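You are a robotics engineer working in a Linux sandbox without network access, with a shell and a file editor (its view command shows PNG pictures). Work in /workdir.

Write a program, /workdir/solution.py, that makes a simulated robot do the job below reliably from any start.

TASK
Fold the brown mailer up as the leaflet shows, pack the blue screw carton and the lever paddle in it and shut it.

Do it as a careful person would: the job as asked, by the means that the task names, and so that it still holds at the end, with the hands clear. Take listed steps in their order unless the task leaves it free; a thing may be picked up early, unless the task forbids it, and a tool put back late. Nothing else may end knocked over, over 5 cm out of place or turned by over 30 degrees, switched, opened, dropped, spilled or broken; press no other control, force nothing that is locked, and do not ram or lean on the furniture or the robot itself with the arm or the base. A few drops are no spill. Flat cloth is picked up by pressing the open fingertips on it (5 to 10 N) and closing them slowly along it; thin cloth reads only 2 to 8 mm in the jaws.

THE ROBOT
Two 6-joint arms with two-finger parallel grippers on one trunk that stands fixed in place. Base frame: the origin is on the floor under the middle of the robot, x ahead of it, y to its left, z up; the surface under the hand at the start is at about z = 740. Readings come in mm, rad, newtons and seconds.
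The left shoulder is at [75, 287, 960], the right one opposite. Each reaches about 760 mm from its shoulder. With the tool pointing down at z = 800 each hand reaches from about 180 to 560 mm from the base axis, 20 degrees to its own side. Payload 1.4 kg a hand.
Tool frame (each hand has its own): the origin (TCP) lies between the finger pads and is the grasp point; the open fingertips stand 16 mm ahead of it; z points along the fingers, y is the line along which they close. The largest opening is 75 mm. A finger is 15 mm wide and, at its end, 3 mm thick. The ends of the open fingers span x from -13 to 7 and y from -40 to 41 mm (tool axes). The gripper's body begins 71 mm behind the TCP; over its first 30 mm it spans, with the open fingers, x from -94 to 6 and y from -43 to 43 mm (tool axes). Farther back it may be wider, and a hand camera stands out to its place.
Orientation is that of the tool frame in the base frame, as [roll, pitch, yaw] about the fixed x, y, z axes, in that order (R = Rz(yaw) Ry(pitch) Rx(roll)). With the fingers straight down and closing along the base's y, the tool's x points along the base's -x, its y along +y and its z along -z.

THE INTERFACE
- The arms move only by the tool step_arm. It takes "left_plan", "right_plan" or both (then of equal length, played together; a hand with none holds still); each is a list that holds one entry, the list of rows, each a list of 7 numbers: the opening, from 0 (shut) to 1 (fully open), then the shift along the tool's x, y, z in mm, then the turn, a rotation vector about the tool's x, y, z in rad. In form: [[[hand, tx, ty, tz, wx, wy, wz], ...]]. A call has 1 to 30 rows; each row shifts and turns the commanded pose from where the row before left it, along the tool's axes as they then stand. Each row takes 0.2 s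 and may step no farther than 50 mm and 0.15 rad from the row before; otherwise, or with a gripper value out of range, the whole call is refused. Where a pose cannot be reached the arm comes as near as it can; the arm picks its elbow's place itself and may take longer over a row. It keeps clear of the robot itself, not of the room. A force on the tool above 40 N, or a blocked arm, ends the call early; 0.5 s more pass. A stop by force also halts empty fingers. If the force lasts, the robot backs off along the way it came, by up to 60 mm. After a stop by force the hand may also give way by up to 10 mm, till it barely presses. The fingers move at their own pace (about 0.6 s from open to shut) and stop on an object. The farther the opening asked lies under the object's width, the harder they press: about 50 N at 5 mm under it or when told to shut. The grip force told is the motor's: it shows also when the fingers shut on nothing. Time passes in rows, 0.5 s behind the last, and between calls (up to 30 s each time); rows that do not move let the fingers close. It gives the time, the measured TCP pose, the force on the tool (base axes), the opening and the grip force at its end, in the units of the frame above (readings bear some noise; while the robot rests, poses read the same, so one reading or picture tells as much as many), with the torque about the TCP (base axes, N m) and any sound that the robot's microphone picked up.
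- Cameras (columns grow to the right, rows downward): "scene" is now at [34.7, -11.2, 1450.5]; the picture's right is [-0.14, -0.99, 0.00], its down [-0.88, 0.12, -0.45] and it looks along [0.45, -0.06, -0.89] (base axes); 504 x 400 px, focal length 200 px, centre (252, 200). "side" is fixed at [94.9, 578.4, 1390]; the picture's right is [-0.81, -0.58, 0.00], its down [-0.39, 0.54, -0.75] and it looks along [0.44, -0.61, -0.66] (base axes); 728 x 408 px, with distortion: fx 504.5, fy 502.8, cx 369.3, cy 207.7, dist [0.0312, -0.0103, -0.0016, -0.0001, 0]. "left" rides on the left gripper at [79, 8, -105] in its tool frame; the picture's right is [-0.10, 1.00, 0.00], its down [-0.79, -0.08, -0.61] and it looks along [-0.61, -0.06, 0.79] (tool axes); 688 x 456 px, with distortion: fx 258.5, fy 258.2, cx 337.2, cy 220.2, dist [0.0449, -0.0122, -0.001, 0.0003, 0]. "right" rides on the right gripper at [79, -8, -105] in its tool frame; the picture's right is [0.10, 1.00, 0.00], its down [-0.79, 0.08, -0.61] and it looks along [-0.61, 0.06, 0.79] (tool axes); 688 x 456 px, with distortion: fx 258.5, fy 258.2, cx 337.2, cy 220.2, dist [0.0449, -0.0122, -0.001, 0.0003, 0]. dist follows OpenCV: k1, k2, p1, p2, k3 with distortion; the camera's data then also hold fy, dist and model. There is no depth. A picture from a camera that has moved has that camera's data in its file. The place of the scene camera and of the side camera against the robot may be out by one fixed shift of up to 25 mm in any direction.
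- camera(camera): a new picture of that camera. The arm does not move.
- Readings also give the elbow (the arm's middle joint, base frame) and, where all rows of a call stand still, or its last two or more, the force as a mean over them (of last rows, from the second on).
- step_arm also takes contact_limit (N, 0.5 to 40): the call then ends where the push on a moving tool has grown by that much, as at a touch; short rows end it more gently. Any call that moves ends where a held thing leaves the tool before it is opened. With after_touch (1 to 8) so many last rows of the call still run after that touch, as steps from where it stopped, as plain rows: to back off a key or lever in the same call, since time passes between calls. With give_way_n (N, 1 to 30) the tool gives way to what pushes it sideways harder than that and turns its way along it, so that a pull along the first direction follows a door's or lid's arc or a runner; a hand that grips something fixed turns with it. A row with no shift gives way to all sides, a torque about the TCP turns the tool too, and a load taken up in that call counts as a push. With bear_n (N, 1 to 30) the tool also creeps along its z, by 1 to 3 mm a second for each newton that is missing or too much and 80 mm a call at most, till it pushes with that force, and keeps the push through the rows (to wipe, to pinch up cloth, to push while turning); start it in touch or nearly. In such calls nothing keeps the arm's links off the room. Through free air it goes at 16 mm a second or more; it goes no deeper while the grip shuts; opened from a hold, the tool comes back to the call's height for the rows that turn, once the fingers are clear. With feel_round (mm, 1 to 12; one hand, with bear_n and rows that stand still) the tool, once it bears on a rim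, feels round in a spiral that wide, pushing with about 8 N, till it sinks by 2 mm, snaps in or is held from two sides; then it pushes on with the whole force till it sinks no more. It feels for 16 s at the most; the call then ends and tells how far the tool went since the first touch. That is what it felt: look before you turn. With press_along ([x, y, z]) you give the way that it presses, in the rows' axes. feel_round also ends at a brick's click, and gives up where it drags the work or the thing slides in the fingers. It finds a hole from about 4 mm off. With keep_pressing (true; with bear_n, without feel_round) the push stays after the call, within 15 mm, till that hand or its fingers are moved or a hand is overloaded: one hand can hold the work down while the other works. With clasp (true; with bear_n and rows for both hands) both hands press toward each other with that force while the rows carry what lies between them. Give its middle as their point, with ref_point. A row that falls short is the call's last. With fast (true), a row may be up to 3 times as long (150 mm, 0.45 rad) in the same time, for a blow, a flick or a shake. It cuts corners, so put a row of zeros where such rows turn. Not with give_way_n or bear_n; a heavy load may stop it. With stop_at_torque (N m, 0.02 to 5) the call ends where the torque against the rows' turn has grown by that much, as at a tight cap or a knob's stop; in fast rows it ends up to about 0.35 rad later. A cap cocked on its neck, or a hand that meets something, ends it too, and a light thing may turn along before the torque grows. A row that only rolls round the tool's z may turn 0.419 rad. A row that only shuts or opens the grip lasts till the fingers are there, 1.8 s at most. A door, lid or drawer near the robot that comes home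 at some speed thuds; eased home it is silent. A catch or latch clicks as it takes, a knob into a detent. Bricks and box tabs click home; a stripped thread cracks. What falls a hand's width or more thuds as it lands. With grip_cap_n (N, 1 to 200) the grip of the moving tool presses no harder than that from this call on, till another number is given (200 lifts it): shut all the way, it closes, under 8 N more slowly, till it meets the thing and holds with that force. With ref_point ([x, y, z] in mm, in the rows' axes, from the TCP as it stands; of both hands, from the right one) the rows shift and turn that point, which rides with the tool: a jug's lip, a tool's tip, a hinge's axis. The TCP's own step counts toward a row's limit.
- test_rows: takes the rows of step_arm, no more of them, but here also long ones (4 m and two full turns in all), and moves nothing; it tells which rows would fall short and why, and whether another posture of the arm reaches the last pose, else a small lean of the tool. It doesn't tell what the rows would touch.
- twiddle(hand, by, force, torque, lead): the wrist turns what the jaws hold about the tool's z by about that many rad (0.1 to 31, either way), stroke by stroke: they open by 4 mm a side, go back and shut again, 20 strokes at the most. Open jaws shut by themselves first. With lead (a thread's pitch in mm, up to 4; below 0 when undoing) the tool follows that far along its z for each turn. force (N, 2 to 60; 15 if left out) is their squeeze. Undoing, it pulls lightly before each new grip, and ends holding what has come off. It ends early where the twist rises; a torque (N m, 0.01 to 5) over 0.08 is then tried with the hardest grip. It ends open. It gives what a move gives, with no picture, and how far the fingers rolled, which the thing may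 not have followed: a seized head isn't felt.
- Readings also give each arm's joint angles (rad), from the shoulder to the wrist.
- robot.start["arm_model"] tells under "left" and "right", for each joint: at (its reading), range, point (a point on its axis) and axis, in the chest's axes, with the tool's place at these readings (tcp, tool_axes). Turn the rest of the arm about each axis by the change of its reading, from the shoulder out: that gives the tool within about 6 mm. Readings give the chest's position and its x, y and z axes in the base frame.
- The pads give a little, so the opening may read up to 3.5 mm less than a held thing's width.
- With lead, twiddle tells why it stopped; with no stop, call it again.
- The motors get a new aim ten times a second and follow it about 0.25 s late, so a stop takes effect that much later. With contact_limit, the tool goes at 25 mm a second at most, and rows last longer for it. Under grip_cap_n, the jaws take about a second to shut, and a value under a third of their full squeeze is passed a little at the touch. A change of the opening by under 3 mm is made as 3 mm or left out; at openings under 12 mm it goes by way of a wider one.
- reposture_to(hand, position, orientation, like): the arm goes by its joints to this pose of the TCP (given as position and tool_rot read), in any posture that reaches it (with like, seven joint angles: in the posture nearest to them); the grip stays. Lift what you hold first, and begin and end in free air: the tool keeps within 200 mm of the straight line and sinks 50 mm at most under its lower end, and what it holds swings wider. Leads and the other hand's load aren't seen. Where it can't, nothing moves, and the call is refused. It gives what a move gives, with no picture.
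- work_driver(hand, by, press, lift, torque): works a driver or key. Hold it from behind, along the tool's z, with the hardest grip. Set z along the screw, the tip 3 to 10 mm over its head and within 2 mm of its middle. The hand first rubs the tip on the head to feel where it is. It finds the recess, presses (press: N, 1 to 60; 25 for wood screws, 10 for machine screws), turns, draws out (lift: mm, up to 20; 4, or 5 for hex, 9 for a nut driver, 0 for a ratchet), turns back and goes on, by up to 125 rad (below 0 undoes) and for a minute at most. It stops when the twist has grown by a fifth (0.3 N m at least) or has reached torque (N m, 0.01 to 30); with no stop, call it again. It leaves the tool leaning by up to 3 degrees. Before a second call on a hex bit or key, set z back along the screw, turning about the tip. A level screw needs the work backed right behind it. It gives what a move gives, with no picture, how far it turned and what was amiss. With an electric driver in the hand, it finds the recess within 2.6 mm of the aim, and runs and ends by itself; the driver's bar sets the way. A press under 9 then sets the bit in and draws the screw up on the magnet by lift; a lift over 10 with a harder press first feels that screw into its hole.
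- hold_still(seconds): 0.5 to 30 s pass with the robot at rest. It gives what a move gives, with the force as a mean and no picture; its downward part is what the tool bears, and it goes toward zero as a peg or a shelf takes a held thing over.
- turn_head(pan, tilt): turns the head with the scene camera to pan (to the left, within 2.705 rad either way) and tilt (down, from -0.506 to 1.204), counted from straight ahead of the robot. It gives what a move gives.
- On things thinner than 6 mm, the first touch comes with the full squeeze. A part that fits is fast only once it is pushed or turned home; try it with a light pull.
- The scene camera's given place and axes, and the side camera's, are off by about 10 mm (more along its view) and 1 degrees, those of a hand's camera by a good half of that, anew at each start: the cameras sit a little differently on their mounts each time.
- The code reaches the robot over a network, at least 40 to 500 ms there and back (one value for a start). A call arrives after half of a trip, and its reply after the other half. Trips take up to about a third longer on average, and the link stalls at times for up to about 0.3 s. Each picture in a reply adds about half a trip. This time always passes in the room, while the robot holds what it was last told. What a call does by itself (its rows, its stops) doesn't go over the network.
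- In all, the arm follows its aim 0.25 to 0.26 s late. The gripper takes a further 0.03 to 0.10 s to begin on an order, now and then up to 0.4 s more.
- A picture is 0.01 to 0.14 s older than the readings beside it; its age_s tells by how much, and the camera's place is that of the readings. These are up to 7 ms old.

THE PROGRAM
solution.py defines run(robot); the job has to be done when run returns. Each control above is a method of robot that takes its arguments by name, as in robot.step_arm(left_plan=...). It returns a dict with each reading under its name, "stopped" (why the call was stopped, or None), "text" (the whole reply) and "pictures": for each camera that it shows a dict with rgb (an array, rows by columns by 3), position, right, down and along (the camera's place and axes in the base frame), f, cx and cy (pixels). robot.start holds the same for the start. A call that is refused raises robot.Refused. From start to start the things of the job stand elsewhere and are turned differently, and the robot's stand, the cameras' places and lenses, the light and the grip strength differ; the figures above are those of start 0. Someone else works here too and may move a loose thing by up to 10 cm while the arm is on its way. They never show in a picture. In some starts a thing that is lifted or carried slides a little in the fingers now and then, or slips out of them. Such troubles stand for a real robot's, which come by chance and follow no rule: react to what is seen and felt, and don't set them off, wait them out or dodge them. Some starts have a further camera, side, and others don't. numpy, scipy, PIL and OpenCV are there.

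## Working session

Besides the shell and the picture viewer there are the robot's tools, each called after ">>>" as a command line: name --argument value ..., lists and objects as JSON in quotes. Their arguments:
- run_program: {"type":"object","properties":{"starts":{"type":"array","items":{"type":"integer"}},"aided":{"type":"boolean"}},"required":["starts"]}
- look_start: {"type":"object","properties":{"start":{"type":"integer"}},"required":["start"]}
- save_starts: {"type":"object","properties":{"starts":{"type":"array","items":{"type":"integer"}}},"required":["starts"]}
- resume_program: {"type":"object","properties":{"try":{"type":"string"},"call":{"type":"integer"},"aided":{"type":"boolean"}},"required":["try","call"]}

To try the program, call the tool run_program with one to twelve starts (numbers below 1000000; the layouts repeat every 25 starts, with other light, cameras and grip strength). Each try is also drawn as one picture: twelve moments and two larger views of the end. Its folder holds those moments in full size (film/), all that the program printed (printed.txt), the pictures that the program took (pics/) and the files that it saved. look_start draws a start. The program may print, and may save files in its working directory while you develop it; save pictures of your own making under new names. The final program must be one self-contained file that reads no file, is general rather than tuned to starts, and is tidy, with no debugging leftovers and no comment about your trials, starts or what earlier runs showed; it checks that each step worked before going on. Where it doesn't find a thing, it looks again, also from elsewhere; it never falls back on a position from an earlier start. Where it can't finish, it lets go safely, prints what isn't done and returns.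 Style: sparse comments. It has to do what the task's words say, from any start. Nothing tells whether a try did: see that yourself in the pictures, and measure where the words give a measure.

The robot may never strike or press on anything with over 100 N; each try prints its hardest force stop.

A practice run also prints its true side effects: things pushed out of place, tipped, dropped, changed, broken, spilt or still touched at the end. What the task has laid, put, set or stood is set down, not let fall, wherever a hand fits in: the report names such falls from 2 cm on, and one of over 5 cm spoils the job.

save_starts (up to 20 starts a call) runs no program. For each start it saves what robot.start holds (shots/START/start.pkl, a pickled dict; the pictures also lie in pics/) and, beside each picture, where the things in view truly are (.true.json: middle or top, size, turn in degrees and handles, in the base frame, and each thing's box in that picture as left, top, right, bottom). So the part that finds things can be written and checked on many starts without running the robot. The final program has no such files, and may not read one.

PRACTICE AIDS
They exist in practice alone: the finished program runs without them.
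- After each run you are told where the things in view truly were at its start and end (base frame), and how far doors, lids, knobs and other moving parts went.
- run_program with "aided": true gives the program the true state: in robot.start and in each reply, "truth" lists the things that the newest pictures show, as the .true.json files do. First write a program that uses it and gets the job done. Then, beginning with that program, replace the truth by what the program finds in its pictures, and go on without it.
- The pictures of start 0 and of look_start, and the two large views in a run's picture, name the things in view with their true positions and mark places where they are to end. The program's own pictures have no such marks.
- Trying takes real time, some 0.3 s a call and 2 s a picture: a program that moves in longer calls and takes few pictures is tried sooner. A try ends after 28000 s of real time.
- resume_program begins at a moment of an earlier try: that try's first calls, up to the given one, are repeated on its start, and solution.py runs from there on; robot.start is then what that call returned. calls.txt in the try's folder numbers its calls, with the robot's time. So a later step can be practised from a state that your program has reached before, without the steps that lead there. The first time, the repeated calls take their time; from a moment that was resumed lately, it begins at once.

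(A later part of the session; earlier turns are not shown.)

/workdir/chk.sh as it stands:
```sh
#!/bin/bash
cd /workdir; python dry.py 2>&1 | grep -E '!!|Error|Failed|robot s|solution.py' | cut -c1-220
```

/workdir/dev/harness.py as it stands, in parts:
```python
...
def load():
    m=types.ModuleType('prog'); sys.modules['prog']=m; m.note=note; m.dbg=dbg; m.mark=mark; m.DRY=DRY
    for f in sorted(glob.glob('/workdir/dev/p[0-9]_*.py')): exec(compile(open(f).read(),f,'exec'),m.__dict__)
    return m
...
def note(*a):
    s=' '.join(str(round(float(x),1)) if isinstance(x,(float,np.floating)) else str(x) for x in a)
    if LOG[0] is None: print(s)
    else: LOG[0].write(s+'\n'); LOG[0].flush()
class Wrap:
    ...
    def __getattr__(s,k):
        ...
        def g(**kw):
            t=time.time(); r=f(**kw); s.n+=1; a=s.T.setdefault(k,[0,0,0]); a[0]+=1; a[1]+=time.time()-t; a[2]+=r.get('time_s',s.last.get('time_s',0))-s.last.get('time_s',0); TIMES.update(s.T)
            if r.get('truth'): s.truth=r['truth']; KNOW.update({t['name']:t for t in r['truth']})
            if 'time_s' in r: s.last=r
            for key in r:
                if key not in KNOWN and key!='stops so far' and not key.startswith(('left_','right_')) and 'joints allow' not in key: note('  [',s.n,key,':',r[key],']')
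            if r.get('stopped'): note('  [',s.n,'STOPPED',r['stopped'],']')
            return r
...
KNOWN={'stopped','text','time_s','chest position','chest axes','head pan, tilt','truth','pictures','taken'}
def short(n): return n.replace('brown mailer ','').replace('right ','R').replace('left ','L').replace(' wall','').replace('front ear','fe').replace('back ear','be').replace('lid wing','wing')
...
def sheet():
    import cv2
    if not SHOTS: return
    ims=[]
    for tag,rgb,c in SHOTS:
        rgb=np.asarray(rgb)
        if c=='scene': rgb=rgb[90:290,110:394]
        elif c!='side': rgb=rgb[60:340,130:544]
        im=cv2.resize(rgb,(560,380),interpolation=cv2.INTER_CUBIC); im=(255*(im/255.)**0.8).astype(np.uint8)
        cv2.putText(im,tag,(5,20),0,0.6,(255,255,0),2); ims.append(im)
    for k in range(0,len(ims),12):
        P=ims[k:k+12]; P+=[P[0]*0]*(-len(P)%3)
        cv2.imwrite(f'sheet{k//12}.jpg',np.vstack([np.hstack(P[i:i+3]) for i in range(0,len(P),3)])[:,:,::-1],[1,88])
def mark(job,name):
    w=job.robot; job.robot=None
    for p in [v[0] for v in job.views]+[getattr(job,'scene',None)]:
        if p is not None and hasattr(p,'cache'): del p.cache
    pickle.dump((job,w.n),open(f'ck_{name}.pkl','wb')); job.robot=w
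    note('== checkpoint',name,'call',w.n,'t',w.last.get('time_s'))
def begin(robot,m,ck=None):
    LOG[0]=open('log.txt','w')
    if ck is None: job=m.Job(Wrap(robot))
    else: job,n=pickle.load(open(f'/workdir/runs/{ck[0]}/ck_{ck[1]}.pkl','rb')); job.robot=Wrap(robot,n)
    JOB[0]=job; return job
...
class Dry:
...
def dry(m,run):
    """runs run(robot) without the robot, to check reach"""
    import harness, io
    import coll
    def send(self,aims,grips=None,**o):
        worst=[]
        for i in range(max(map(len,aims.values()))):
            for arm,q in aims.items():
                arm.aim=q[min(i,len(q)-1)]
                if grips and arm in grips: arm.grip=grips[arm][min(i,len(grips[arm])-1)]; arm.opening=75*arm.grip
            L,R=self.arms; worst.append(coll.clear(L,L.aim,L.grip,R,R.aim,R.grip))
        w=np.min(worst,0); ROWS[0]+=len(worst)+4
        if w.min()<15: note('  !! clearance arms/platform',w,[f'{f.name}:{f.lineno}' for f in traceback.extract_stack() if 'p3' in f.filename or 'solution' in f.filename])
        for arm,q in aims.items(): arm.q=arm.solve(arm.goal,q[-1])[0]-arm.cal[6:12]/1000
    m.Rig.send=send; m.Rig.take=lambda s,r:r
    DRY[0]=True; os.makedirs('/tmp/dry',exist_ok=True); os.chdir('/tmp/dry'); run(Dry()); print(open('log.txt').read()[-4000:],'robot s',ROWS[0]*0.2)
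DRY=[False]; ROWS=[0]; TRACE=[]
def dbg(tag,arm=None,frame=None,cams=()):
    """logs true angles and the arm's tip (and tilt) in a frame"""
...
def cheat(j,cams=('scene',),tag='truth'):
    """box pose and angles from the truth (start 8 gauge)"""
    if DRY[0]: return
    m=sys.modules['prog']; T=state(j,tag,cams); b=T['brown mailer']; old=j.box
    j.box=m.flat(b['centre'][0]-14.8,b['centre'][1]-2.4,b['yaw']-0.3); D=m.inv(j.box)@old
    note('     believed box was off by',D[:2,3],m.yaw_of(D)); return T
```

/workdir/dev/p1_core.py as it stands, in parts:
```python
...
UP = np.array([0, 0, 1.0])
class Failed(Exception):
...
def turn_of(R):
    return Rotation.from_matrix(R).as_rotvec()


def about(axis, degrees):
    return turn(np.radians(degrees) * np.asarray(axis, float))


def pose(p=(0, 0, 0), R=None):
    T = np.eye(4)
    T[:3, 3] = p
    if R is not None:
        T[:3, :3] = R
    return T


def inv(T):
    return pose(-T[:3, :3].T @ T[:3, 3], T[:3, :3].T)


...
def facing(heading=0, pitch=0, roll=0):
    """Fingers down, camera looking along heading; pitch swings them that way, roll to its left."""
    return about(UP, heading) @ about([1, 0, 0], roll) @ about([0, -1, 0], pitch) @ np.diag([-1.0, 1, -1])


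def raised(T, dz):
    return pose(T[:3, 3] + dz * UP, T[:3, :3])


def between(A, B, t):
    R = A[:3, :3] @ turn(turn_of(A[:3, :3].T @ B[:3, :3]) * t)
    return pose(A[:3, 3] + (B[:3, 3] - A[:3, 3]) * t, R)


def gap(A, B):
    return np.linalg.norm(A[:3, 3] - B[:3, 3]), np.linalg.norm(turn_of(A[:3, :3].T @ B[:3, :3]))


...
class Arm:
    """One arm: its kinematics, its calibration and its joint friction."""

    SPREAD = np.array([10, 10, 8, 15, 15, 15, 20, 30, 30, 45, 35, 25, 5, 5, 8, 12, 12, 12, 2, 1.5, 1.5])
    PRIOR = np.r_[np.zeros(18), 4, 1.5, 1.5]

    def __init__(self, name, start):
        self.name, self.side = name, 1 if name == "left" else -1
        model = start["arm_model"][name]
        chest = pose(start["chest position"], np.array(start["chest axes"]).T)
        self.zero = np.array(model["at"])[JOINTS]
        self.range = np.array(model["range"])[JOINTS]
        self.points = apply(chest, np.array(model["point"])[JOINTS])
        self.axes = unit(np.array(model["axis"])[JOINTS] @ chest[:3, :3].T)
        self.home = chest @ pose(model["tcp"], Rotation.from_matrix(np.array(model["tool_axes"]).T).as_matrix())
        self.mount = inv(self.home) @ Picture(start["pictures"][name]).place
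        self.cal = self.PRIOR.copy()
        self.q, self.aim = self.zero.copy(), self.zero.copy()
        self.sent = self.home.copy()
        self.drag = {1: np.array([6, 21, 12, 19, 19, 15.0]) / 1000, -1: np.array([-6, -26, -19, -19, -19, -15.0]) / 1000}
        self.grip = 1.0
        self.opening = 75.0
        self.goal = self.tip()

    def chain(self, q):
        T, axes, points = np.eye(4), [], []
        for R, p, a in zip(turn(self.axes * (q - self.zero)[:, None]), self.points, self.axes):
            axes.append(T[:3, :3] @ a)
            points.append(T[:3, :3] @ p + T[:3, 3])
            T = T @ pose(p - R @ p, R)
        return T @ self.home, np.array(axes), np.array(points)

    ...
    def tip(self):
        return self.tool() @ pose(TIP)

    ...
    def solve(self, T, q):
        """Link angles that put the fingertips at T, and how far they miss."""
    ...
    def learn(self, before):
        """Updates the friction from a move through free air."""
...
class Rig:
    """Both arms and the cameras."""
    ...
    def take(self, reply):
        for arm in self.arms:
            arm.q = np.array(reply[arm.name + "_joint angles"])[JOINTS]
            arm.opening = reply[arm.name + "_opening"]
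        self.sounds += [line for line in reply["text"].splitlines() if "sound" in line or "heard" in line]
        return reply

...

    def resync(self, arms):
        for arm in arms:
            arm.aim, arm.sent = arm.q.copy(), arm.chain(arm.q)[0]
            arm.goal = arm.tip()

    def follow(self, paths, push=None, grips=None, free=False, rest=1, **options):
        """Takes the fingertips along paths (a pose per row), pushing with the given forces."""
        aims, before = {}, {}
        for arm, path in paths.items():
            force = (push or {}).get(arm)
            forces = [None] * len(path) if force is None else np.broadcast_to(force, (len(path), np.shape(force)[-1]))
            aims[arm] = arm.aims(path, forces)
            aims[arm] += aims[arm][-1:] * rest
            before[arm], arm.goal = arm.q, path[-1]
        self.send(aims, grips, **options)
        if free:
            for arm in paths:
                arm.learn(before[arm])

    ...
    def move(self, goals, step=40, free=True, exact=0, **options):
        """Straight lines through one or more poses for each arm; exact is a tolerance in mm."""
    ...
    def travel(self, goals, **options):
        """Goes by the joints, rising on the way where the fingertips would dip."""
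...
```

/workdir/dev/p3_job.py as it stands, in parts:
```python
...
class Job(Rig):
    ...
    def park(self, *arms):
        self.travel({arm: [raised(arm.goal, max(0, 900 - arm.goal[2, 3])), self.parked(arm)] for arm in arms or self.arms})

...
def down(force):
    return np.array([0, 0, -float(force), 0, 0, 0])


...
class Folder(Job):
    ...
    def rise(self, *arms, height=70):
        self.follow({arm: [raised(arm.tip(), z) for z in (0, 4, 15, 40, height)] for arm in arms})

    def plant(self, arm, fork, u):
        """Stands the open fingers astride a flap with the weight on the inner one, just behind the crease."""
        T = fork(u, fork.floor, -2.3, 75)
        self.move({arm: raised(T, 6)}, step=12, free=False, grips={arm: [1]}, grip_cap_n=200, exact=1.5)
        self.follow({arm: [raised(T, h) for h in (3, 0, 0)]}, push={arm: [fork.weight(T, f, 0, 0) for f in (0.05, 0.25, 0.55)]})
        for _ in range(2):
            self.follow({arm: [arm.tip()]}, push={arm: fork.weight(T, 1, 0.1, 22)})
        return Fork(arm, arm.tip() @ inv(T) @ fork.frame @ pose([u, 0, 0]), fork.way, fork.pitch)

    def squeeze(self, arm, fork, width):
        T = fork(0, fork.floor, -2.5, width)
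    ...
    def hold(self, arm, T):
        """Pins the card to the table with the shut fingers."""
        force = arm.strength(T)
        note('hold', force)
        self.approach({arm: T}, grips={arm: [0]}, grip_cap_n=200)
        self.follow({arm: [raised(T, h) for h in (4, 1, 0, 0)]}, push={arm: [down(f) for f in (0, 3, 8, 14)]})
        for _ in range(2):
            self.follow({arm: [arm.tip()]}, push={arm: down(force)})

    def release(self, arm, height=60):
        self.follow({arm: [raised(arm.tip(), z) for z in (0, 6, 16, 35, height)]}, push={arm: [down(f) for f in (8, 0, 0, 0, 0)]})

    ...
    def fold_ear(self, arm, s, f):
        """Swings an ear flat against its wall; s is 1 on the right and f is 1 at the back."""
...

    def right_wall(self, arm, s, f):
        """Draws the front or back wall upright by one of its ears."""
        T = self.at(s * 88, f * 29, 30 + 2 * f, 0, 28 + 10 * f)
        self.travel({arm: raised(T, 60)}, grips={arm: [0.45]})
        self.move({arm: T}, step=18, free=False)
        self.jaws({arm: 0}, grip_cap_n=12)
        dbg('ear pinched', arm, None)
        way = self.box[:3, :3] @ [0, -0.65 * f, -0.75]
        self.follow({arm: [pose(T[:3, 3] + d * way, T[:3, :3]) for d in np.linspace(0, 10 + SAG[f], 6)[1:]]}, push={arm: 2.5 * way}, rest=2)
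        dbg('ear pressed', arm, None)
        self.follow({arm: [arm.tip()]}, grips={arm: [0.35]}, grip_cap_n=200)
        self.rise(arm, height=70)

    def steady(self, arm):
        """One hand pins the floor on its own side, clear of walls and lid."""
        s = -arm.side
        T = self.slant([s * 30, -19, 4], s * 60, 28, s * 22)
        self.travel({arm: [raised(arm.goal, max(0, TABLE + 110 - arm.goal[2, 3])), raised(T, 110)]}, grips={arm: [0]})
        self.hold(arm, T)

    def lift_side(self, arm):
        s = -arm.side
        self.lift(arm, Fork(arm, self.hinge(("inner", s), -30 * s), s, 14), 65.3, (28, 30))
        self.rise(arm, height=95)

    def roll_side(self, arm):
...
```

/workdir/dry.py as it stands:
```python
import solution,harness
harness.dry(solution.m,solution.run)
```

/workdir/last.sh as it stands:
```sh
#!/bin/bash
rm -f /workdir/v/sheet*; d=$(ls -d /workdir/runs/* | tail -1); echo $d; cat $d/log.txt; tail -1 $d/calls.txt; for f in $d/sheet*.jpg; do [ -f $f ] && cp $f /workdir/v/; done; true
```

```bash
cd /workdir; python - <<'E'
import re
s=open('dev/p3_job.py').read()
new='''    def turn_ear(self, arm, s):
        """Takes a front ear between the nearly shut jaws, turns it in beyond square and leaves it square."""
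        def fork(angle, radius, pitch, aside=0, height=41, sag=6):
            wall = self.box @ pose([s * 90, -HALF_DEPTH, CARD / 2], about([1, 0, 0], sag) @ about(UP, 90 - s * (90 - angle)))
            return wall @ pose([radius, s * aside, height], facing(0, pitch))

        start = fork(12, 24, -16, -24, sag=2)
        self.travel({arm: raised(start, 55)}, grips={arm: [0.72]})
        self.move({arm: start}, step=18, free=False, exact=3)
        dbg('start', arm, None)
        path = [fork(12, r, -16, aside, sag=3) for r, aside in ((27, -21), (30, -17), (33, -12), (35, -7), (36, -4))]
        self.follow({arm: path}, grips={arm: [0.6, 0.45, 0.3, 0.16, 0.06]}, rest=2)
        dbg('caught', arm, None)
        pitch = lambda angle: np.interp(angle, (12, 60, 110, 158), (-16, 4, 20, 28))
        self.follow({arm: [fork(a, 37, pitch(a)) for a in np.linspace(12, 158, 20)]}, rest=2)
        dbg('turned', arm, None)
        self.follow({arm: [fork(a, 37, 24, sag=sag) for a, sag in zip(np.linspace(148, 96, 6), np.linspace(6, 0, 6))]})
        dbg('square', arm, None)
        self.follow({arm: [arm.tip()]}, grips={arm: [0.3]})
        self.rise(arm, height=70)

    def right_wall('''
s=s.replace("    def right_wall(",new,1)
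open('dev/p3_job.py','w').write(s)
h=open('dev/harness.py').read()
h+='''
def need(j,**want):
    """aborts an experiment unless these true angles are reached; resyncs the box"""
    if DRY[0]: return
    cheat(j)
    A={short(n):t['now'] for n,t in KNOW.items() if 'now' in t}
    for k,v in want.items():
        if A.get(k,0)<v: raise Exception(f'abort: {k}={A.get(k)}')
'''
open('dev/harness.py','w').write(h)
E
cat > solution.py <<'E'
import sys; sys.path.insert(0,'/workdir/dev')
from harness import *
m=load(); globals().update({k:v for k,v in m.__dict__.items() if k[0]!='_'})
@guard
def run(robot):
    j=begin(robot,m,('041_start8','P2')); L,R=j.left,j.right
    j.park(L); j.steady(R); dbg('held',R,None)
    j.turn_ear(L,-1); need(j,Lfe=65); j.fold_ear(L,-1,1); need(j,Lbe=65)
    mark(j,'left')
    j.release(R,110); j.park(R); j.steady(L); dbg('held',L,None)
    j.turn_ear(R,1); need(j,Rfe=65); j.fold_ear(R,1,1); need(j,Rbe=65)
    mark(j,'ears')
    j.lift_side(R); need(j)
    mark(j,'lifted')
    for f in (-1,1): j.right_wall(R,1,f); dbg('righted',R,None)
    mark(j,'righted'); need(j)
    j.roll_side(R); dbg('done',R,None,('scene','right'))
E
./chk.sh
```

```text
 robot s 173.4
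```

>>> resume_program --try "043_start8" --call 162 --aided true

```text
start 8: the program ran to its end; ended at 365 s after 39 calls; force stops 0; side effects: spares is still touched; spares right front ear is still touched; picture: runs/052_start8/film.png
truly, at the start (base frame, mm): brown mailer middle [426.0, -13.0, 741.0], turned -79.0 degrees; blue screw carton middle [332.0, 430.0, 750.0], turned -137.0 degrees; brown mailer inside top [430.0, -12.0, 743.0], turned -79.0 degrees; lever paddle middle [528.0, -310.0, 748.0], turned -148.0 degrees; brown mailer left inner wall middle [388.0, 180.0, 741.0], turned to 0.0 degrees (shut 90.0, open 0.0); brown mailer right front ear middle [361.0, -143.0, 741.0], turned to -0.0 degrees (shut 90.0, open 0.0); brown mailer left wall top middle [395.0, 146.0, 741.0], turned to 0.0 degrees (shut 90.0, open 0.0); brown mailer left outer wall middle [402.0, 111.0, 741.0], turned to -0.0 degrees (shut 90.0, open 0.0); brown mailer front wall middle [339.0, -30.0, 741.0], turned to 0.0 degrees (shut 90.0, open 0.0); brown mailer left front ear middle [318.0, 83.0, 741.0], turned to -0.0 degrees (shut 90.0, open 0.0); brown mailer right outer wall middle [450.0, -137.0, 741.0], turned to -0.0 degrees (shut 90.0, open 0.0); brown mailer right wall top middle [456.0, -172.0, 741.0], turned to 0.0 degrees (shut 90.0, open 0.0); brown mailer left back ear middle [490.0, 116.0, 741.0], turned to 0.0 degrees (shut 90.0, open 0.0); brown mailer right inner wall middle [463.0, -207.0, 741.0], turned to 0.0 degrees (shut 90.0, open 0.0); brown mailer right back ear middle [534.0, -109.0, 741.0], turned to 0.0 degrees (shut 90.0, open 0.0); brown mailer back wall middle [513.0, 4.0, 741.0], turned to -0.0 degrees (shut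 90.0, open 0.0)
truly, at the end (base frame, mm): brown mailer middle [402.0, -2.0, 741.0], turned -87.0 degrees; blue screw carton middle [332.0, 430.0, 750.0], turned -137.0 degrees; brown mailer inside top [406.0, -1.0, 743.0], turned -87.0 degrees; lever paddle middle [528.0, -310.0, 748.0], turned -148.0 degrees; brown mailer right front ear middle [360.0, -75.0, 775.0], turned to 139.3 degrees (shut 90.0, open 0.0); brown mailer front wall middle [340.0, -4.0, 773.0], turned to 80.9 degrees (shut 90.0, open 0.0); brown mailer left front ear middle [358.0, 98.0, 776.0], turned to 63.5 degrees (shut 90.0, open 0.0); brown mailer left back ear middle [435.0, 88.0, 777.0], turned to 93.5 degrees (shut 90.0, open 0.0); brown mailer back wall middle [464.0, 1.0, 774.0], turned to 79.5 degrees (shut 90.0, open 0.0); brown mailer left outer wall middle [396.0, 124.0, 742.0], turned to 0.4 degrees (shut 90.0, open 0.0); brown mailer right outer wall middle [407.0, -127.0, 742.0], turned to 0.0 degrees (shut 90.0, open 0.0); brown mailer right wall top middle [409.0, -163.0, 742.0], turned to 0.0 degrees (shut 90.0, open 0.0); brown mailer left wall top middle [394.0, 160.0, 742.0], turned to 0.3 degrees (shut 90.0, open 0.0); brown mailer right back ear middle [482.0, -109.0, 770.0], turned to -32.4 degrees (shut 90.0, open 0.0); brown mailer right inner wall middle [411.0, -199.0, 742.0], turned to 0.0 degrees (shut 90.0, open 0.0); brown mailer lid middle [505.0, 3.0, 847.0], turned to -29.7 degrees (shut 90.0, open 0.0)
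truly, parts that move: brown mailer left inner wall turns from 90 (shut) to 0 (open) degrees: 0 at the start, 0 to 0.1 on the way, 0.1 at the end; brown mailer right front ear turns from 90 (shut) to 0 (open) degrees: -0 at the start, -32.5 to 150.7 on the way, 139.3 at the end; brown mailer left wall top turns from 90 (shut) to 0 (open) degrees: 0 at the start, 0 to 0.3 on the way, 0.3 at the end; brown mailer left outer wall turns from 90 (shut) to 0 (open) degrees: -0 at the start, -0 to 0.6 on the way, 0.4 at the end; brown mailer front wall turns from 90 (shut) to 0 (open) degrees: 0 at the start, 0 to 88.7 on the way, 80.9 at the end; brown mailer left front ear turns from 90 (shut) to 0 (open) degrees: -0 at the start, -36.2 to 151.5 on the way, 63.5 at the end; brown mailer right outer wall turns from 90 (shut) to 0 (open) degrees: -0 at the start, -0 to 0.1 on the way, 0 at the end; brown mailer right wall top turns from 90 (shut) to 0 (open) degrees: 0 at the start, 0 to 0 on the way, 0 at the end
```

```bash
cd /workdir; ./last.sh
```

```text
/workdir/runs/052_start8
hold 19.8
#169 held | box [402.0, 0.0, 741.0] -89.0 0 | back=83 front=89 Lbe=-34 Lfe=-36 lid=-28 Rbe=-34 Rfe=-32
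     tip [ 32.9 -29.3  -1.1] goal [ 32.7 -29.5  -1.1] rot err [ 0.  0. -0.] F [ -0.3   0.4 -22.4] open 0.0 grip 38.5
#171 start | box [402.0, 0.0, 741.0] -89.0 0 | back=83 front=89 Lbe=-34 Lfe=-36 lid=-28 Rbe=-34 Rfe=-32
     tip [-118.5  -76.6   41.4] goal [-118.5  -76.4   41.8] rot err [-0.2  0.1  0.5] F [ 1.1 -1.7 -6.4] open 53.8 grip 0.1
#172 caught | box [401.0, 0.0, 741.0] -88.0 0 | back=83 front=87 Lbe=-34 Lfe=11 lid=-28 Rbe=-34 Rfe=-32
     tip [-128.6  -54.3   41.5] goal [-126.   -55.1   42.6] rot err [ 0.2  1.4 -0.6] F [-0.6  9.7 -2.3] open 3.6 grip 0.6
#173 turned | box [401.0, 0.0, 741.0] -88.0 0 | back=83 front=81 Lbe=-34 Lfe=152 lid=-28 Rbe=-34 Rfe=-32
     tip [-55.2 -45.8  43.1] goal [-55.7 -47.   43.7] rot err [-0.1  0.2  1.1] F [-11.4  -9.    3.6] open 4.6 grip 6.2
#174 square | box [401.0, 0.0, 741.0] -88.0 0 | back=83 front=85 Lbe=-34 Lfe=98 Rbe=-34 Rfe=-32
     tip [-84.3 -17.5  44.8] goal [-86.1 -19.7  42.5] rot err [0.5 0.2 0.1] F [ 5.5  9.  -1.9] open 3.6 grip 0.1
#177 truth | box [401.0, 0.0, 741.0] -88.0 0 | back=83 front=85 Lbe=-34 Lfe=81 lid=-28 Rbe=-34 Rfe=-32
     believed box was off by [0. 1.] -1.0
#179 start | box [401.0, 0.0, 741.0] -88.0 0 | back=80 front=85 Lbe=-34 Lfe=81 Rbe=-34 Rfe=-32
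     tip [ 18.7 -23.8 -38.8] goal [ 18.7 -22.  -42. ] rot err [ 0.2  0.5 -0. ] F [-2.4  5.8  0.5] open 0.0 grip 42.5
#181 end | box [401.0, 0.0, 741.0] -88.0 0 | back=83 front=85 Lbe=83 Lfe=81 Rbe=-34 Rfe=-32
     tip [  6.1 -25.6  26.5] goal [  6.3 -28.   25.2] rot err [0.8 0.1 0.4] F [-4.5 -4.4 15.8] open 0.0 grip 42.0
#183 start | box [401.0, 0.0, 741.0] -88.0 0 | back=83 front=85 Lbe=42 Lfe=81 Rbe=-34 Rfe=-32
     tip [ 51.5 -29.5   7. ] goal [ 55.7 -28.    5.9] rot err [-0.2  0.3 -0.1] F [-1.1  6.4 -1.4] open 0.0 grip 42.1
#185 end | box [401.0, 0.0, 741.0] -88.0 0 | back=79 front=85 Lbe=172 Lfe=81 lid=-30 Rbe=-32 Rfe=-32
     tip [-39.4 -24.7  10.2] goal [-26.9 -15.   10.9] rot err [-1.2  1.2  1.8] F [ -7.8   3.6 -13.8] open 0.0 grip 42.1
#187 back | box [401.0, 0.0, 741.0] -88.0 0 | back=80 front=85 Lbe=94 Lfe=63 Rbe=-32 Rfe=-32
     tip [ 46.8 -80.6  39.7] goal [ 47.1 -74.   45.6] rot err [-1.4 -0.4  0.6] F [ 4.1 -1.6 10.5] open 0.0 grip 41.9
#188 truth | box [401.0, 0.0, 741.0] -88.0 0 | back=80 front=85 Lbe=94 Lfe=63 Rbe=-32 Rfe=-32
     believed box was off by [0. 0.] -0.0
== checkpoint left call 188 t 331.0
hold 19.0
#196 held | box [401.0, 0.0, 741.0] -88.0 0 | back=80 front=85 Lbe=94 Lfe=63 lid=-30 Rbe=-32 Rfe=-32
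     tip [-33.8 -22.2   1.8] goal [-33.4 -21.9   1.9] rot err [-0.1  0.1  0. ] F [ -0.3   0.4 -21.4] open 0.0 grip 42.4
#198 start | box [401.0, 0.0, 741.0] -88.0 0 | back=80 front=85 Lbe=94 Lfe=63 lid=-30 Rbe=-32 Rfe=-32
     tip [118.  -75.7  41.5] goal [118.5 -76.4  41.8] rot err [ 0.1  0.2 -0.4] F [-2.2  0.3 -6.2] open 54.5 grip 0.1
#199 caught | box [401.0, 0.0, 741.0] -89.0 0 | back=80 front=86 Lbe=94 Lfe=64 lid=-30 Rbe=-32 Rfe=9
     tip [126.9 -56.2  41.1] goal [126.  -55.1  42.6] rot err [ 0.  -0.8  0.4] F [ 0.4 12.3 -2.1] open 4.7 grip 0.1
#200 turned | box [402.0, -2.0, 741.0] -87.0 0 | back=80 front=80 Lbe=94 Lfe=64 lid=-30 Rbe=-32 Rfe=151
     tip [ 55.6 -43.3  42.7] goal [ 55.7 -47.   43.7] rot err [ 0.5  0.  -1.2] F [ 9.1 -8.3  6.1] open 4.7 grip 3.5
  [ 201 stopped in row 4 (right hand) : the held thing left the tool; the commanded pose is now the measured one ]
  [ 201 STOPPED stopped in row 4 (right hand): the held thing left the tool; the commanded pose is now the measured one ]
File "/workdir/dev/harness.py", line 70, in run
    try: f(robot)
         ~^^^^^^^
  File "solution.py", line 11, in run
    j.turn_ear(R,1); need(j,Rfe=65); j.fold_ear(R,1,1); need(j,Rbe=65)
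    ~~~~~~~~~~^^^^^
  File "/workdir/dev/p3_job.py", line 275, in turn_ear
    self.follow({arm: [fork(a, 37, 24, sag=sag) for a, sag in zip(np.linspace(148, 96, 6), np.linspace(6, 0, 6))]})
    ~~~~~~~~~~~^^^^^^^^^^^^^^^^^^^^^^^^^^^^^^^^^^^^^^^^^^^^^^^^^^^^^^^^^^^^^^^^^^^^^^^^^^^^^^^^^^^^^^^^^^^^^^^^^^^^
  File "/workdir/dev/p1_core.py", line 291, in follow
    self.send(aims, grips, **options)
    ~~~~~~~~~^^^^^^^^^^^^^^^^^^^^^^^^
  File "/workdir/dev/p1_core.py", line 273, in send
    raise Failed(f"a move was cut short: {trouble} {reply.get(trouble, '')}")
prog.Failed: a move was cut short: stopped in row 4 (right hand): the held thing left the tool; the commanded pose is now the measured one 

== checkpoint end call 201 t 364.4
real s 187.8 {'step_arm': array([ 35., 182.,  93.]), 'camera': array([4., 5., 0.])}
201 364.4 s step_arm
```

```bash
cd /workdir; python - <<'E'
s=open('dev/p1_core.py').read()
a=s.index("    def send(self"); b=s.index("    def resync(")
new='''    def send(self, aims, grips=None, carrying=False, **options):
        """Plays motor aims, one per row, for one or both arms."""
        grips = grips or {}
        rows, last, origin = {arm: [] for arm in aims}, {arm: arm.sent for arm in aims}, []
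        for i in range(max(map(len, aims.values()))):
            new = {arm: arm.chain(q[min(i, len(q) - 1)])[0] for arm, q in aims.items()}
            parts = 1 + max(int(max(d / 49, a / 0.147)) for d, a in (gap(last[arm], new[arm]) for arm in aims))
            for arm in aims:
                if arm in grips:
                    arm.grip = grips[arm][min(i, len(grips[arm]) - 1)]
                steps = [between(last[arm], new[arm], k / parts) for k in range(parts + 1)]
                for A, B in zip(steps, steps[1:]):
                    D = inv(A) @ B
                    rows[arm].append([float(v) for v in np.r_[arm.grip, D[:3, 3], turn_of(D[:3, :3])]])
            last, origin = new, origin + [i] * parts
        for k in range(0, len(origin), 30):
            reply = self.take(self.robot.step_arm(**{arm.name + "_plan": [r[k:k + 30]] for arm, r in rows.items()}, **options))
            trouble = reply["stopped"] or next((key for key in reply if "reach" in key or "short" in key), None)
            if not trouble:
                continue
            self.resync(aims)
            if "left the tool" not in trouble or carrying:
                raise Failed(f"a move was cut short: {trouble} {reply.get(trouble, '')}")
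            row = re.search(r"row (\\d+)", trouble)
            i = origin[min(k + int(row[1]) - 1 if row else k + 29, len(origin) - 1)]
            aims, grips = ({arm: v[min(i, len(v) - 1):] for arm, v in d.items()} for d in (aims, grips))
            return self.send(aims, grips, **options)
        for arm, q in aims.items():
            arm.sent, arm.aim = last[arm], q[-1]

'''
s=s[:a]+new+s[b:]
s=s.replace("import cv2\n","import re\n\nimport cv2\n",1)
s=s.replace("""            before[arm], arm.goal = arm.q, path[-1]
        self.send(aims, grips, **options)
        if free:
            for arm in paths:
                arm.learn(before[arm])""","""            before[arm] = arm.q
        self.send(aims, grips, **options)
        for arm, path in paths.items():
            arm.goal = path[-1]
            if free:
                arm.learn(before[arm])""")
open('dev/p1_core.py','w').write(s)
h=open('dev/harness.py').read()
h=h.replace("arm.q=arm.solve(arm.goal,q[-1])[0]-arm.cal[6:12]/1000","arm.q=arm.solve(GOAL.get(arm,arm.goal),q[-1])[0]-arm.cal[6:12]/1000")
h=h.replace("    m.Rig.send=send;","    GOAL={}; f0=m.Rig.follow\n    def follow(self,paths,*a,**k): GOAL.update({x:p[-1] for x,p in paths.items()}); f0(self,paths,*a,**k)\n    m.Rig.follow=follow; m.Rig.send=send;")
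open('dev/harness.py','w').write(h)
E
grep -n "" runs/052_start8/calls.txt | tail -16 | cut -c1-100
cat > solution.py <<'E'
import sys; sys.path.insert(0,'/workdir/dev')
from harness import *
m=load(); globals().update({k:v for k,v in m.__dict__.items() if k[0]!='_'})
@guard
def run(robot):
    j=begin(robot,m,('041_start8','P2')); L,R=j.left,j.right
    j.park(L); j.steady(R); dbg('held',R,None)
    j.fold_ear(L,-1,1); j.turn_ear(L,-1); need(j,Lfe=65,Lbe=65)
    mark(j,'left')
    j.release(R,110); j.park(R); j.steady(L); dbg('held',L,None)
    j.fold_ear(R,1,1); j.turn_ear(R,1); need(j,Rfe=65,Rbe=65); dbg('held',L,None)
    mark(j,'ears')
    j.lift_side(R); need(j)
    mark(j,'lifted')
    for f in (-1,1): j.right_wall(R,1,f); dbg('righted',R,None)
    mark(j,'righted'); need(j)
    j.roll_side(R); dbg('done',R,None,('scene','right'))
E
./chk.sh
```

```text
186:186 329.6 s step_arm
187:187 331.0 s step_arm
188:188 331.3 s camera
189:189 334.2 s step_arm
190:190 337.8 s step_arm
191:191 341.1 s step_arm
192:192 342.6 s step_arm
193:193 344.4 s step_arm
194:194 346.2 s step_arm
195:195 347.5 s step_arm
196:196 348.7 s step_arm
197:197 351.9 s step_arm
198:198 353.8 s step_arm
199:199 356.5 s step_arm
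200:200 362.4 s step_arm
201:201 364.4 s step_arm
 robot s 176.4
```

>>> resume_program --try "043_start8" --call 162 --aided true

```text
start 8: the program ran to its end; ended at 322 s after 21 calls; force stops 1, the hardest at 40 N; side effects: spares left front ear is still touched; picture: runs/053_start8/film.png
truly, at the start (base frame, mm): brown mailer middle [426.0, -13.0, 741.0], turned -79.0 degrees; blue screw carton middle [332.0, 430.0, 750.0], turned -137.0 degrees; brown mailer inside top [430.0, -12.0, 743.0], turned -79.0 degrees; lever paddle middle [528.0, -310.0, 748.0], turned -148.0 degrees; brown mailer left inner wall middle [388.0, 180.0, 741.0], turned to 0.0 degrees (shut 90.0, open 0.0); brown mailer right front ear middle [361.0, -143.0, 741.0], turned to -0.0 degrees (shut 90.0, open 0.0); brown mailer left wall top middle [395.0, 146.0, 741.0], turned to 0.0 degrees (shut 90.0, open 0.0); brown mailer left outer wall middle [402.0, 111.0, 741.0], turned to -0.0 degrees (shut 90.0, open 0.0); brown mailer front wall middle [339.0, -30.0, 741.0], turned to 0.0 degrees (shut 90.0, open 0.0); brown mailer left front ear middle [318.0, 83.0, 741.0], turned to -0.0 degrees (shut 90.0, open 0.0); brown mailer right outer wall middle [450.0, -137.0, 741.0], turned to -0.0 degrees (shut 90.0, open 0.0); brown mailer right wall top middle [456.0, -172.0, 741.0], turned to 0.0 degrees (shut 90.0, open 0.0); brown mailer left back ear middle [490.0, 116.0, 741.0], turned to 0.0 degrees (shut 90.0, open 0.0); brown mailer right inner wall middle [463.0, -207.0, 741.0], turned to 0.0 degrees (shut 90.0, open 0.0); brown mailer right back ear middle [534.0, -109.0, 741.0], turned to 0.0 degrees (shut 90.0, open 0.0); brown mailer back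 wall middle [513.0, 4.0, 741.0], turned to -0.0 degrees (shut 90.0, open 0.0)
truly, at the end (base frame, mm): brown mailer middle [401.0, 0.0, 742.0], turned -89.0 degrees; blue screw carton middle [332.0, 430.0, 750.0], turned -137.0 degrees; brown mailer inside top [405.0, 0.0, 743.0], turned -89.0 degrees; lever paddle middle [528.0, -310.0, 748.0], turned -148.0 degrees; brown mailer left front ear middle [345.0, 114.0, 773.0], turned to 11.9 degrees (shut 90.0, open 0.0); brown mailer front wall middle [342.0, -1.0, 774.0], turned to 85.6 degrees (shut 90.0, open 0.0); brown mailer left outer wall middle [399.0, 126.0, 742.0], turned to 0.4 degrees (shut 90.0, open 0.0); brown mailer left wall top middle [398.0, 162.0, 742.0], turned to 0.2 degrees (shut 90.0, open 0.0); brown mailer right front ear middle [331.0, -112.0, 772.0], turned to -32.5 degrees (shut 90.0, open 0.0); brown mailer right outer wall middle [403.0, -126.0, 742.0], turned to -0.0 degrees (shut 90.0, open 0.0); brown mailer back wall middle [463.0, 1.0, 774.0], turned to 79.5 degrees (shut 90.0, open 0.0); brown mailer left inner wall middle [397.0, 197.0, 742.0], turned to 0.1 degrees (shut 90.0, open 0.0); brown mailer left back ear middle [437.0, 89.0, 777.0], turned to 93.4 degrees (shut 90.0, open 0.0); brown mailer right back ear middle [478.0, -110.0, 770.0], turned to -31.6 degrees (shut 90.0, open 0.0); brown mailer right wall top middle [404.0, -162.0, 742.0], turned to 0.0 degrees (shut 90.0, open 0.0); brown mailer lid middle [503.0, 2.0, 849.0], turned to -27.4 degrees (shut 90.0, open 0.0)
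truly, parts that move: brown mailer left inner wall turns from 90 (shut) to 0 (open) degrees: 0 at the start, 0 to 0.1 on the way, 0.1 at the end; brown mailer right front ear turns from 90 (shut) to 0 (open) degrees: -0 at the start, -32.5 to -0 on the way, -32.5 at the end; brown mailer left wall top turns from 90 (shut) to 0 (open) degrees: 0 at the start, 0 to 0.3 on the way, 0.2 at the end; brown mailer left outer wall turns from 90 (shut) to 0 (open) degrees: -0 at the start, -0 to 0.6 on the way, 0.4 at the end; brown mailer front wall turns from 90 (shut) to 0 (open) degrees: 0 at the start, 0 to 88.7 on the way, 85.6 at the end; brown mailer left front ear turns from 90 (shut) to 0 (open) degrees: -0 at the start, -36.2 to 11.9 on the way, 11.9 at the end; brown mailer right outer wall turns from 90 (shut) to 0 (open) degrees: -0 at the start, -0 to -0 on the way, -0 at the end; brown mailer right wall top turns from 90 (shut) to 0 (open) degrees: 0 at the start, 0 to 0 on the way, 0 at the end
```

```bash
cd /workdir; ./last.sh | cut -c1-190
```

```text
/workdir/runs/053_start8
hold 19.8
#169 held | box [402.0, 0.0, 741.0] -89.0 0 | back=83 front=89 Lbe=-34 Lfe=-36 lid=-28 Rbe=-34 Rfe=-32
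     tip [ 32.5 -29.6  -0.8] goal [ 32.3 -29.8  -0.8] rot err [ 0.  0. -0.] F [ -0.4   0.5 -22.5] open 0.0 grip 37.6
#171 start | box [402.0, 0.0, 741.0] -89.0 0 | back=83 front=89 Lbe=-34 lid=-28 Rbe=-34 Rfe=-32
     tip [ 15.5 -18.9 -37.1] goal [ 18.7 -22.  -42. ] rot err [1.1 0.9 0. ] F [-1.8  6.9 16.2] open 0.0 grip 39.8
#173 end | box [402.0, 0.0, 741.0] -89.0 0 | back=85 front=89 Lbe=86 Lfe=-36 Rbe=-34 Rfe=-32
     tip [  4.7 -24.7  28.8] goal [  6.3 -28.   25.2] rot err [1.  0.3 0.2] F [-3.6 -4.1 14.3] open 0.0 grip 38.9
#175 start | box [402.0, 0.0, 741.0] -89.0 0 | back=85 front=89 Lbe=43 Lfe=-36 Rbe=-34 Rfe=-32
     tip [ 54.8 -29.2   7. ] goal [ 55.7 -28.    5.9] rot err [-0.2  0.4 -0.3] F [-3.3  7.6  2. ] open 0.0 grip 40.3
#177 end | box [402.0, 0.0, 741.0] -89.0 0 | back=79 front=89 Lbe=172 Lfe=-36 lid=-27 Rbe=-32 Rfe=-32
     tip [-35.6 -22.3   9.5] goal [-26.9 -15.   10.9] rot err [-0.5  1.2  1.3] F [ -7.9   3.9 -11.2] open 0.0 grip 39.0
#179 back | box [402.0, 0.0, 741.0] -89.0 0 | back=79 front=89 Lbe=94 Lfe=-36 Rbe=-32 Rfe=-32
     tip [ 50.3 -73.6  41.8] goal [ 48.8 -71.9  45.4] rot err [-1.  -0.5  0.2] F [ 3.8 -4.2  8.9] open 0.0 grip 38.8
#181 start | box [402.0, 0.0, 741.0] -89.0 0 | back=79 front=89 Lbe=94 Lfe=-36 lid=-27 Rbe=-32 Rfe=-32
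     tip [-117.5  -78.9   41.5] goal [-118.5  -76.4   41.8] rot err [0.1 0.  0. ] F [ 1.   2.9 -7.5] open 53.5 grip 0.0
#182 caught | box [402.0, 0.0, 741.0] -89.0 0 | back=79 front=86 Lbe=93 Lfe=7 lid=-27 Rbe=-32 Rfe=-32
     tip [-127.5  -55.8   40.6] goal [-126.   -55.1   42.6] rot err [ 0.   0.9 -0.5] F [-0.5 11.2 -1.2] open 5.3 grip 0.4
  [ 183 stopped in row 5 (right hand) : the force on the tool passed its limit at 40 N (the readings are from after the stop); the commanded pose is now the measured one ]
  [ 183 STOPPED stopped in row 5 (right hand): the force on the tool passed its limit at 40 N (the readings are from after the stop); the commanded pose is now the measured one ]
/harness.py", line 70, in run
    try: f(robot)
         ~^^^^^^^
  File "solution.py", line 8, in run
    j.fold_ear(L,-1,1); j.turn_ear(L,-1); need(j,Lfe=65,Lbe=65)
                        ~~~~~~~~~~^^^^^^
  File "/workdir/dev/p3_job.py", line 273, in turn_ear
    self.follow({arm: [fork(a, 37, pitch(a)) for a in np.linspace(12, 158, 20)]}, rest=2)
    ~~~~~~~~~~~^^^^^^^^^^^^^^^^^^^^^^^^^^^^^^^^^^^^^^^^^^^^^^^^^^^^^^^^^^^^^^^^^^^^^^^^^^
  File "/workdir/dev/p1_core.py", line 299, in follow
    self.send(aims, grips, **options)
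    ~~~~~~~~~^^^^^^^^^^^^^^^^^^^^^^^^
  File "/workdir/dev/p1_core.py", line 277, in send
    raise Failed(f"a move was cut short: {trouble} {reply.get(trouble, '')}")
prog.Failed: a move was cut short: stopped in row 5 (right hand): the force on the tool passed its limit at 40 N (the readings are from after the stop); the commanded pose is now the measure

== checkpoint end call 183 t 321.8
real s 89.3 {'step_arm': array([19., 87., 51.]), 'camera': array([2., 2., 0.])}
183 321.8 s step_arm
```

```bash
cd /workdir; ls runs/053_start8 runs/053_start8/film; cat runs/053_start8/printed.txt | tail -5; tail -3 runs/053_start8/calls.txt
```

```text
runs/053_start8:
calls.txt
ck_end.pkl
film
film.png
log.txt
pics
printed.txt
sheet0.jpg
solution.py
view_173.pkl
view_177.pkl

runs/053_start8/film:
00_271s.png
01_271s.png
02_286s.png
03_286s.png
04_286s.png
05_296s.png
06_296s.png
07_306s.png
08_306s.png
09_306s.png
10_322s.png
11_322s.png
181 317.7 s step_arm
182 320.0 s step_arm
183 321.8 s step_arm
```

View /workdir/runs/053_start8/film.png

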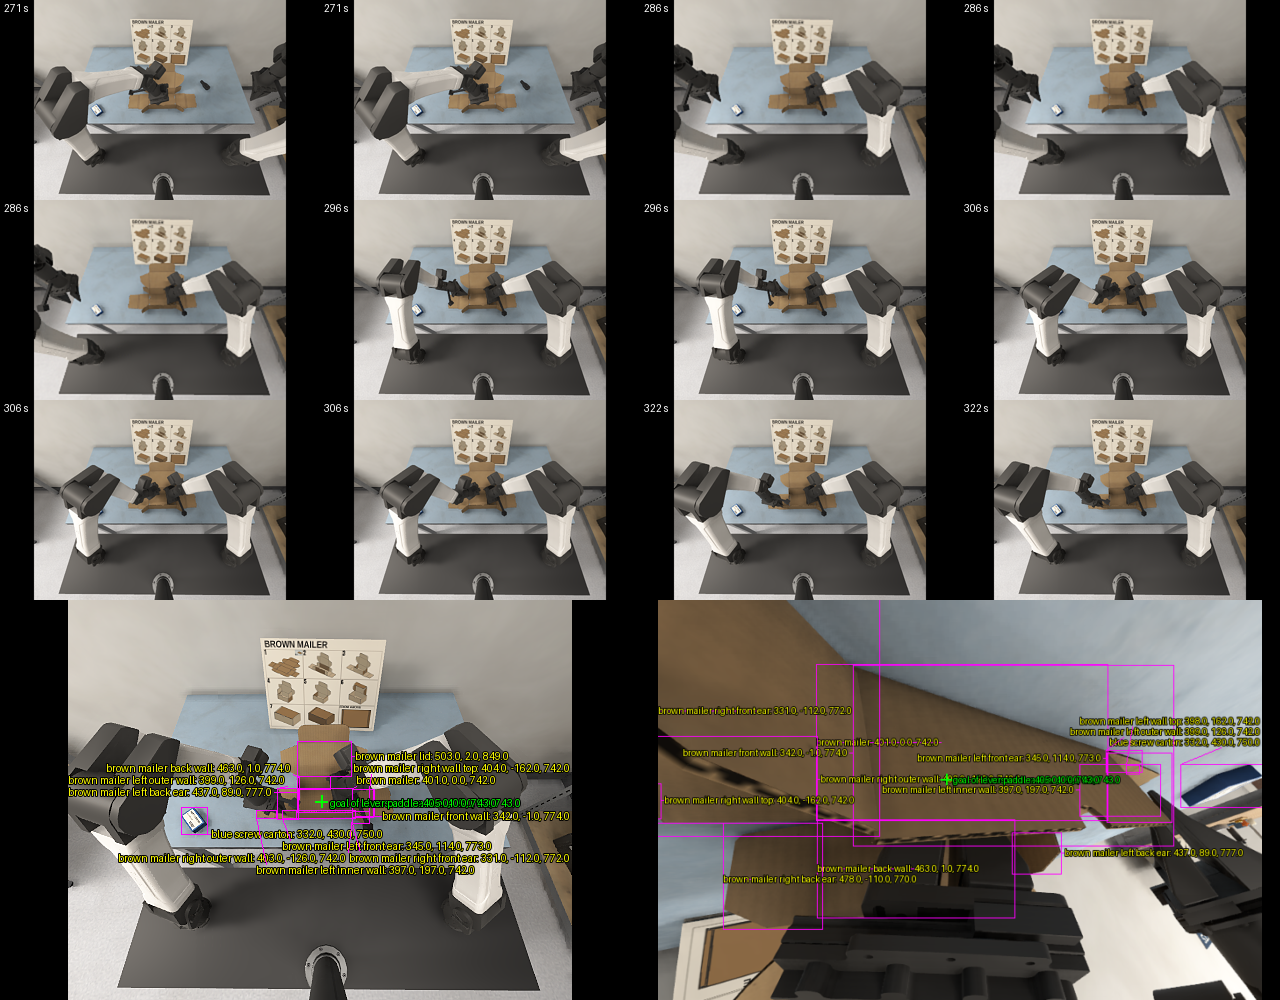

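```bash
cd /workdir; python - <<'E'
s=open('dev/p1_core.py').read()
s=s.replace('''            self.resync(aims)
            if "left the tool" not in trouble or carrying:
                raise Failed(f"a move was cut short: {trouble} {reply.get(trouble, '')}")
''','''            holders = [arm for arm in self.arms if arm not in aims and arm.press and abs(reply[arm.name + "_contact_force"][2]) < arm.press / 2]
            self.resync(list(aims) + holders)
            for arm in holders:
                self.bear(arm, arm.press)
            if not ("left the tool" in trouble and not carrying or any(arm.name in trouble for arm in holders)):
                raise Failed(f"a move was cut short: {trouble} {reply.get(trouble, '')}")
''')
s=s.replace('''    def resync(self''','''    def bear(self, arm, force):
        """Presses down where the fingertips stand, and keeps that up."""
        arm.press = 0
        for share in (0.6, 1, 1):
            self.follow({arm: [arm.tip()]}, push={arm: -share * force * UP})
        arm.press = force

    def resync(self''')
s=s.replace("        self.grip = 1.0\n","        self.grip, self.press = 1.0, 0\n")
s=s.replace("    SPREAD = np.array([10","    press = 0\n    SPREAD = np.array([10")
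open('dev/p1_core.py','w').write(s)
s=open('dev/p3_job.py').read()
s=s.replace('''        for _ in range(2):
            self.follow({arm: [arm.tip()]}, push={arm: down(force)})

    def release(self, arm, height=60):
''','''        self.bear(arm, force)

    def release(self, arm, height=60):
        arm.press = 0
''')
s=s.replace("for f in (0, 3, 8, 14)]","for f in (0, 3, 7, 10)]")
open('dev/p3_job.py','w').write(s)
h=open('dev/harness.py').read()
h=h.replace("note('  [',s.n,'STOPPED',r['stopped'],']')","note('  [',s.n,'STOPPED',r['stopped'][:70],'forces before',prev['left_contact_force'],prev['right_contact_force'],'after',r['left_contact_force'],r['right_contact_force'],']')")
h=h.replace("            t=time.time(); r=f(**kw);","            prev=s.last; t=time.time(); r=f(**kw);")
h=h.replace("if key not in KNOWN and key!='stops so far'","if key not in KNOWN and key!='stops so far' and not key.startswith('stopped')")
open('dev/harness.py','w').write(h)
E
./chk.sh
```

```text
 robot s 178.8
```

>>> resume_program --try "043_start8" --call 162 --aided true

```text
start 8: the program ran to its end; ended at 412 s after 62 calls; force stops 0; side effects: spares is still touched; picture: runs/054_start8/film.png
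truly, at the start (base frame, mm): brown mailer middle [426.0, -13.0, 741.0], turned -79.0 degrees; blue screw carton middle [332.0, 430.0, 750.0], turned -137.0 degrees; brown mailer inside top [430.0, -12.0, 743.0], turned -79.0 degrees; lever paddle middle [528.0, -310.0, 748.0], turned -148.0 degrees; brown mailer left inner wall middle [388.0, 180.0, 741.0], turned to 0.0 degrees (shut 90.0, open 0.0); brown mailer right front ear middle [361.0, -143.0, 741.0], turned to -0.0 degrees (shut 90.0, open 0.0); brown mailer left wall top middle [395.0, 146.0, 741.0], turned to 0.0 degrees (shut 90.0, open 0.0); brown mailer left outer wall middle [402.0, 111.0, 741.0], turned to -0.0 degrees (shut 90.0, open 0.0); brown mailer front wall middle [339.0, -30.0, 741.0], turned to 0.0 degrees (shut 90.0, open 0.0); brown mailer left front ear middle [318.0, 83.0, 741.0], turned to -0.0 degrees (shut 90.0, open 0.0); brown mailer right outer wall middle [450.0, -137.0, 741.0], turned to -0.0 degrees (shut 90.0, open 0.0); brown mailer right wall top middle [456.0, -172.0, 741.0], turned to 0.0 degrees (shut 90.0, open 0.0); brown mailer left back ear middle [490.0, 116.0, 741.0], turned to 0.0 degrees (shut 90.0, open 0.0); brown mailer right inner wall middle [463.0, -207.0, 741.0], turned to 0.0 degrees (shut 90.0, open 0.0); brown mailer right back ear middle [534.0, -109.0, 741.0], turned to 0.0 degrees (shut 90.0, open 0.0); brown mailer back wall middle [513.0, 4.0, 741.0], turned to -0.0 degrees (shut 90.0, open 0.0)
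truly, at the end (base frame, mm): brown mailer middle [400.0, 1.0, 741.0], turned -91.0 degrees; blue screw carton middle [332.0, 430.0, 750.0], turned -137.0 degrees; brown mailer inside top [404.0, 1.0, 743.0], turned -91.0 degrees; lever paddle middle [528.0, -310.0, 748.0], turned -148.0 degrees; brown mailer front wall middle [341.0, 1.0, 774.0], turned to 85.1 degrees (shut 90.0, open 0.0); brown mailer left front ear middle [367.0, 96.0, 775.0], turned to 79.3 degrees (shut 90.0, open 0.0); brown mailer left back ear middle [439.0, 89.0, 777.0], turned to 93.3 degrees (shut 90.0, open 0.0); brown mailer back wall middle [463.0, 0.0, 774.0], turned to 79.9 degrees (shut 90.0, open 0.0); brown mailer left outer wall middle [402.0, 127.0, 742.0], turned to 0.2 degrees (shut 90.0, open 0.0); brown mailer right front ear middle [365.0, -92.0, 775.0], turned to 81.7 degrees (shut 90.0, open 0.0); brown mailer right lid wing middle [501.0, -106.0, 849.0], turned to 0.1 degrees (shut 90.0, open 0.0); brown mailer left wall top middle [402.0, 163.0, 742.0], turned to 0.3 degrees (shut 90.0, open 0.0); brown mailer right outer wall middle [399.0, -125.0, 742.0], turned to 0.0 degrees (shut 90.0, open 0.0); brown mailer right back ear middle [475.0, -111.0, 770.0], turned to -33.9 degrees (shut 90.0, open 0.0); brown mailer lid middle [502.0, 0.0, 849.0], turned to -27.6 degrees (shut 90.0, open 0.0); brown mailer right wall top middle [398.0, -161.0, 742.0], turned to -0.0 degrees (shut 90.0, open 0.0)
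truly, parts that move: brown mailer left inner wall turns from 90 (shut) to 0 (open) degrees: 0 at the start, 0 to 0.1 on the way, 0.1 at the end; brown mailer right front ear turns from 90 (shut) to 0 (open) degrees: -0 at the start, -32.5 to 152.8 on the way, 81.7 at the end; brown mailer left wall top turns from 90 (shut) to 0 (open) degrees: 0 at the start, 0 to 0.3 on the way, 0.3 at the end; brown mailer left outer wall turns from 90 (shut) to 0 (open) degrees: -0 at the start, -0 to 0.6 on the way, 0.2 at the end; brown mailer front wall turns from 90 (shut) to 0 (open) degrees: 0 at the start, 0 to 88.7 on the way, 85.1 at the end; brown mailer left front ear turns from 90 (shut) to 0 (open) degrees: -0 at the start, -36.2 to 148.9 on the way, 79.3 at the end; brown mailer right outer wall turns from 90 (shut) to 0 (open) degrees: -0 at the start, -0 to 0.1 on the way, 0 at the end; brown mailer right wall top turns from 90 (shut) to 0 (open) degrees: 0 at the start, 0 to 0 on the way, -0 at the end
```

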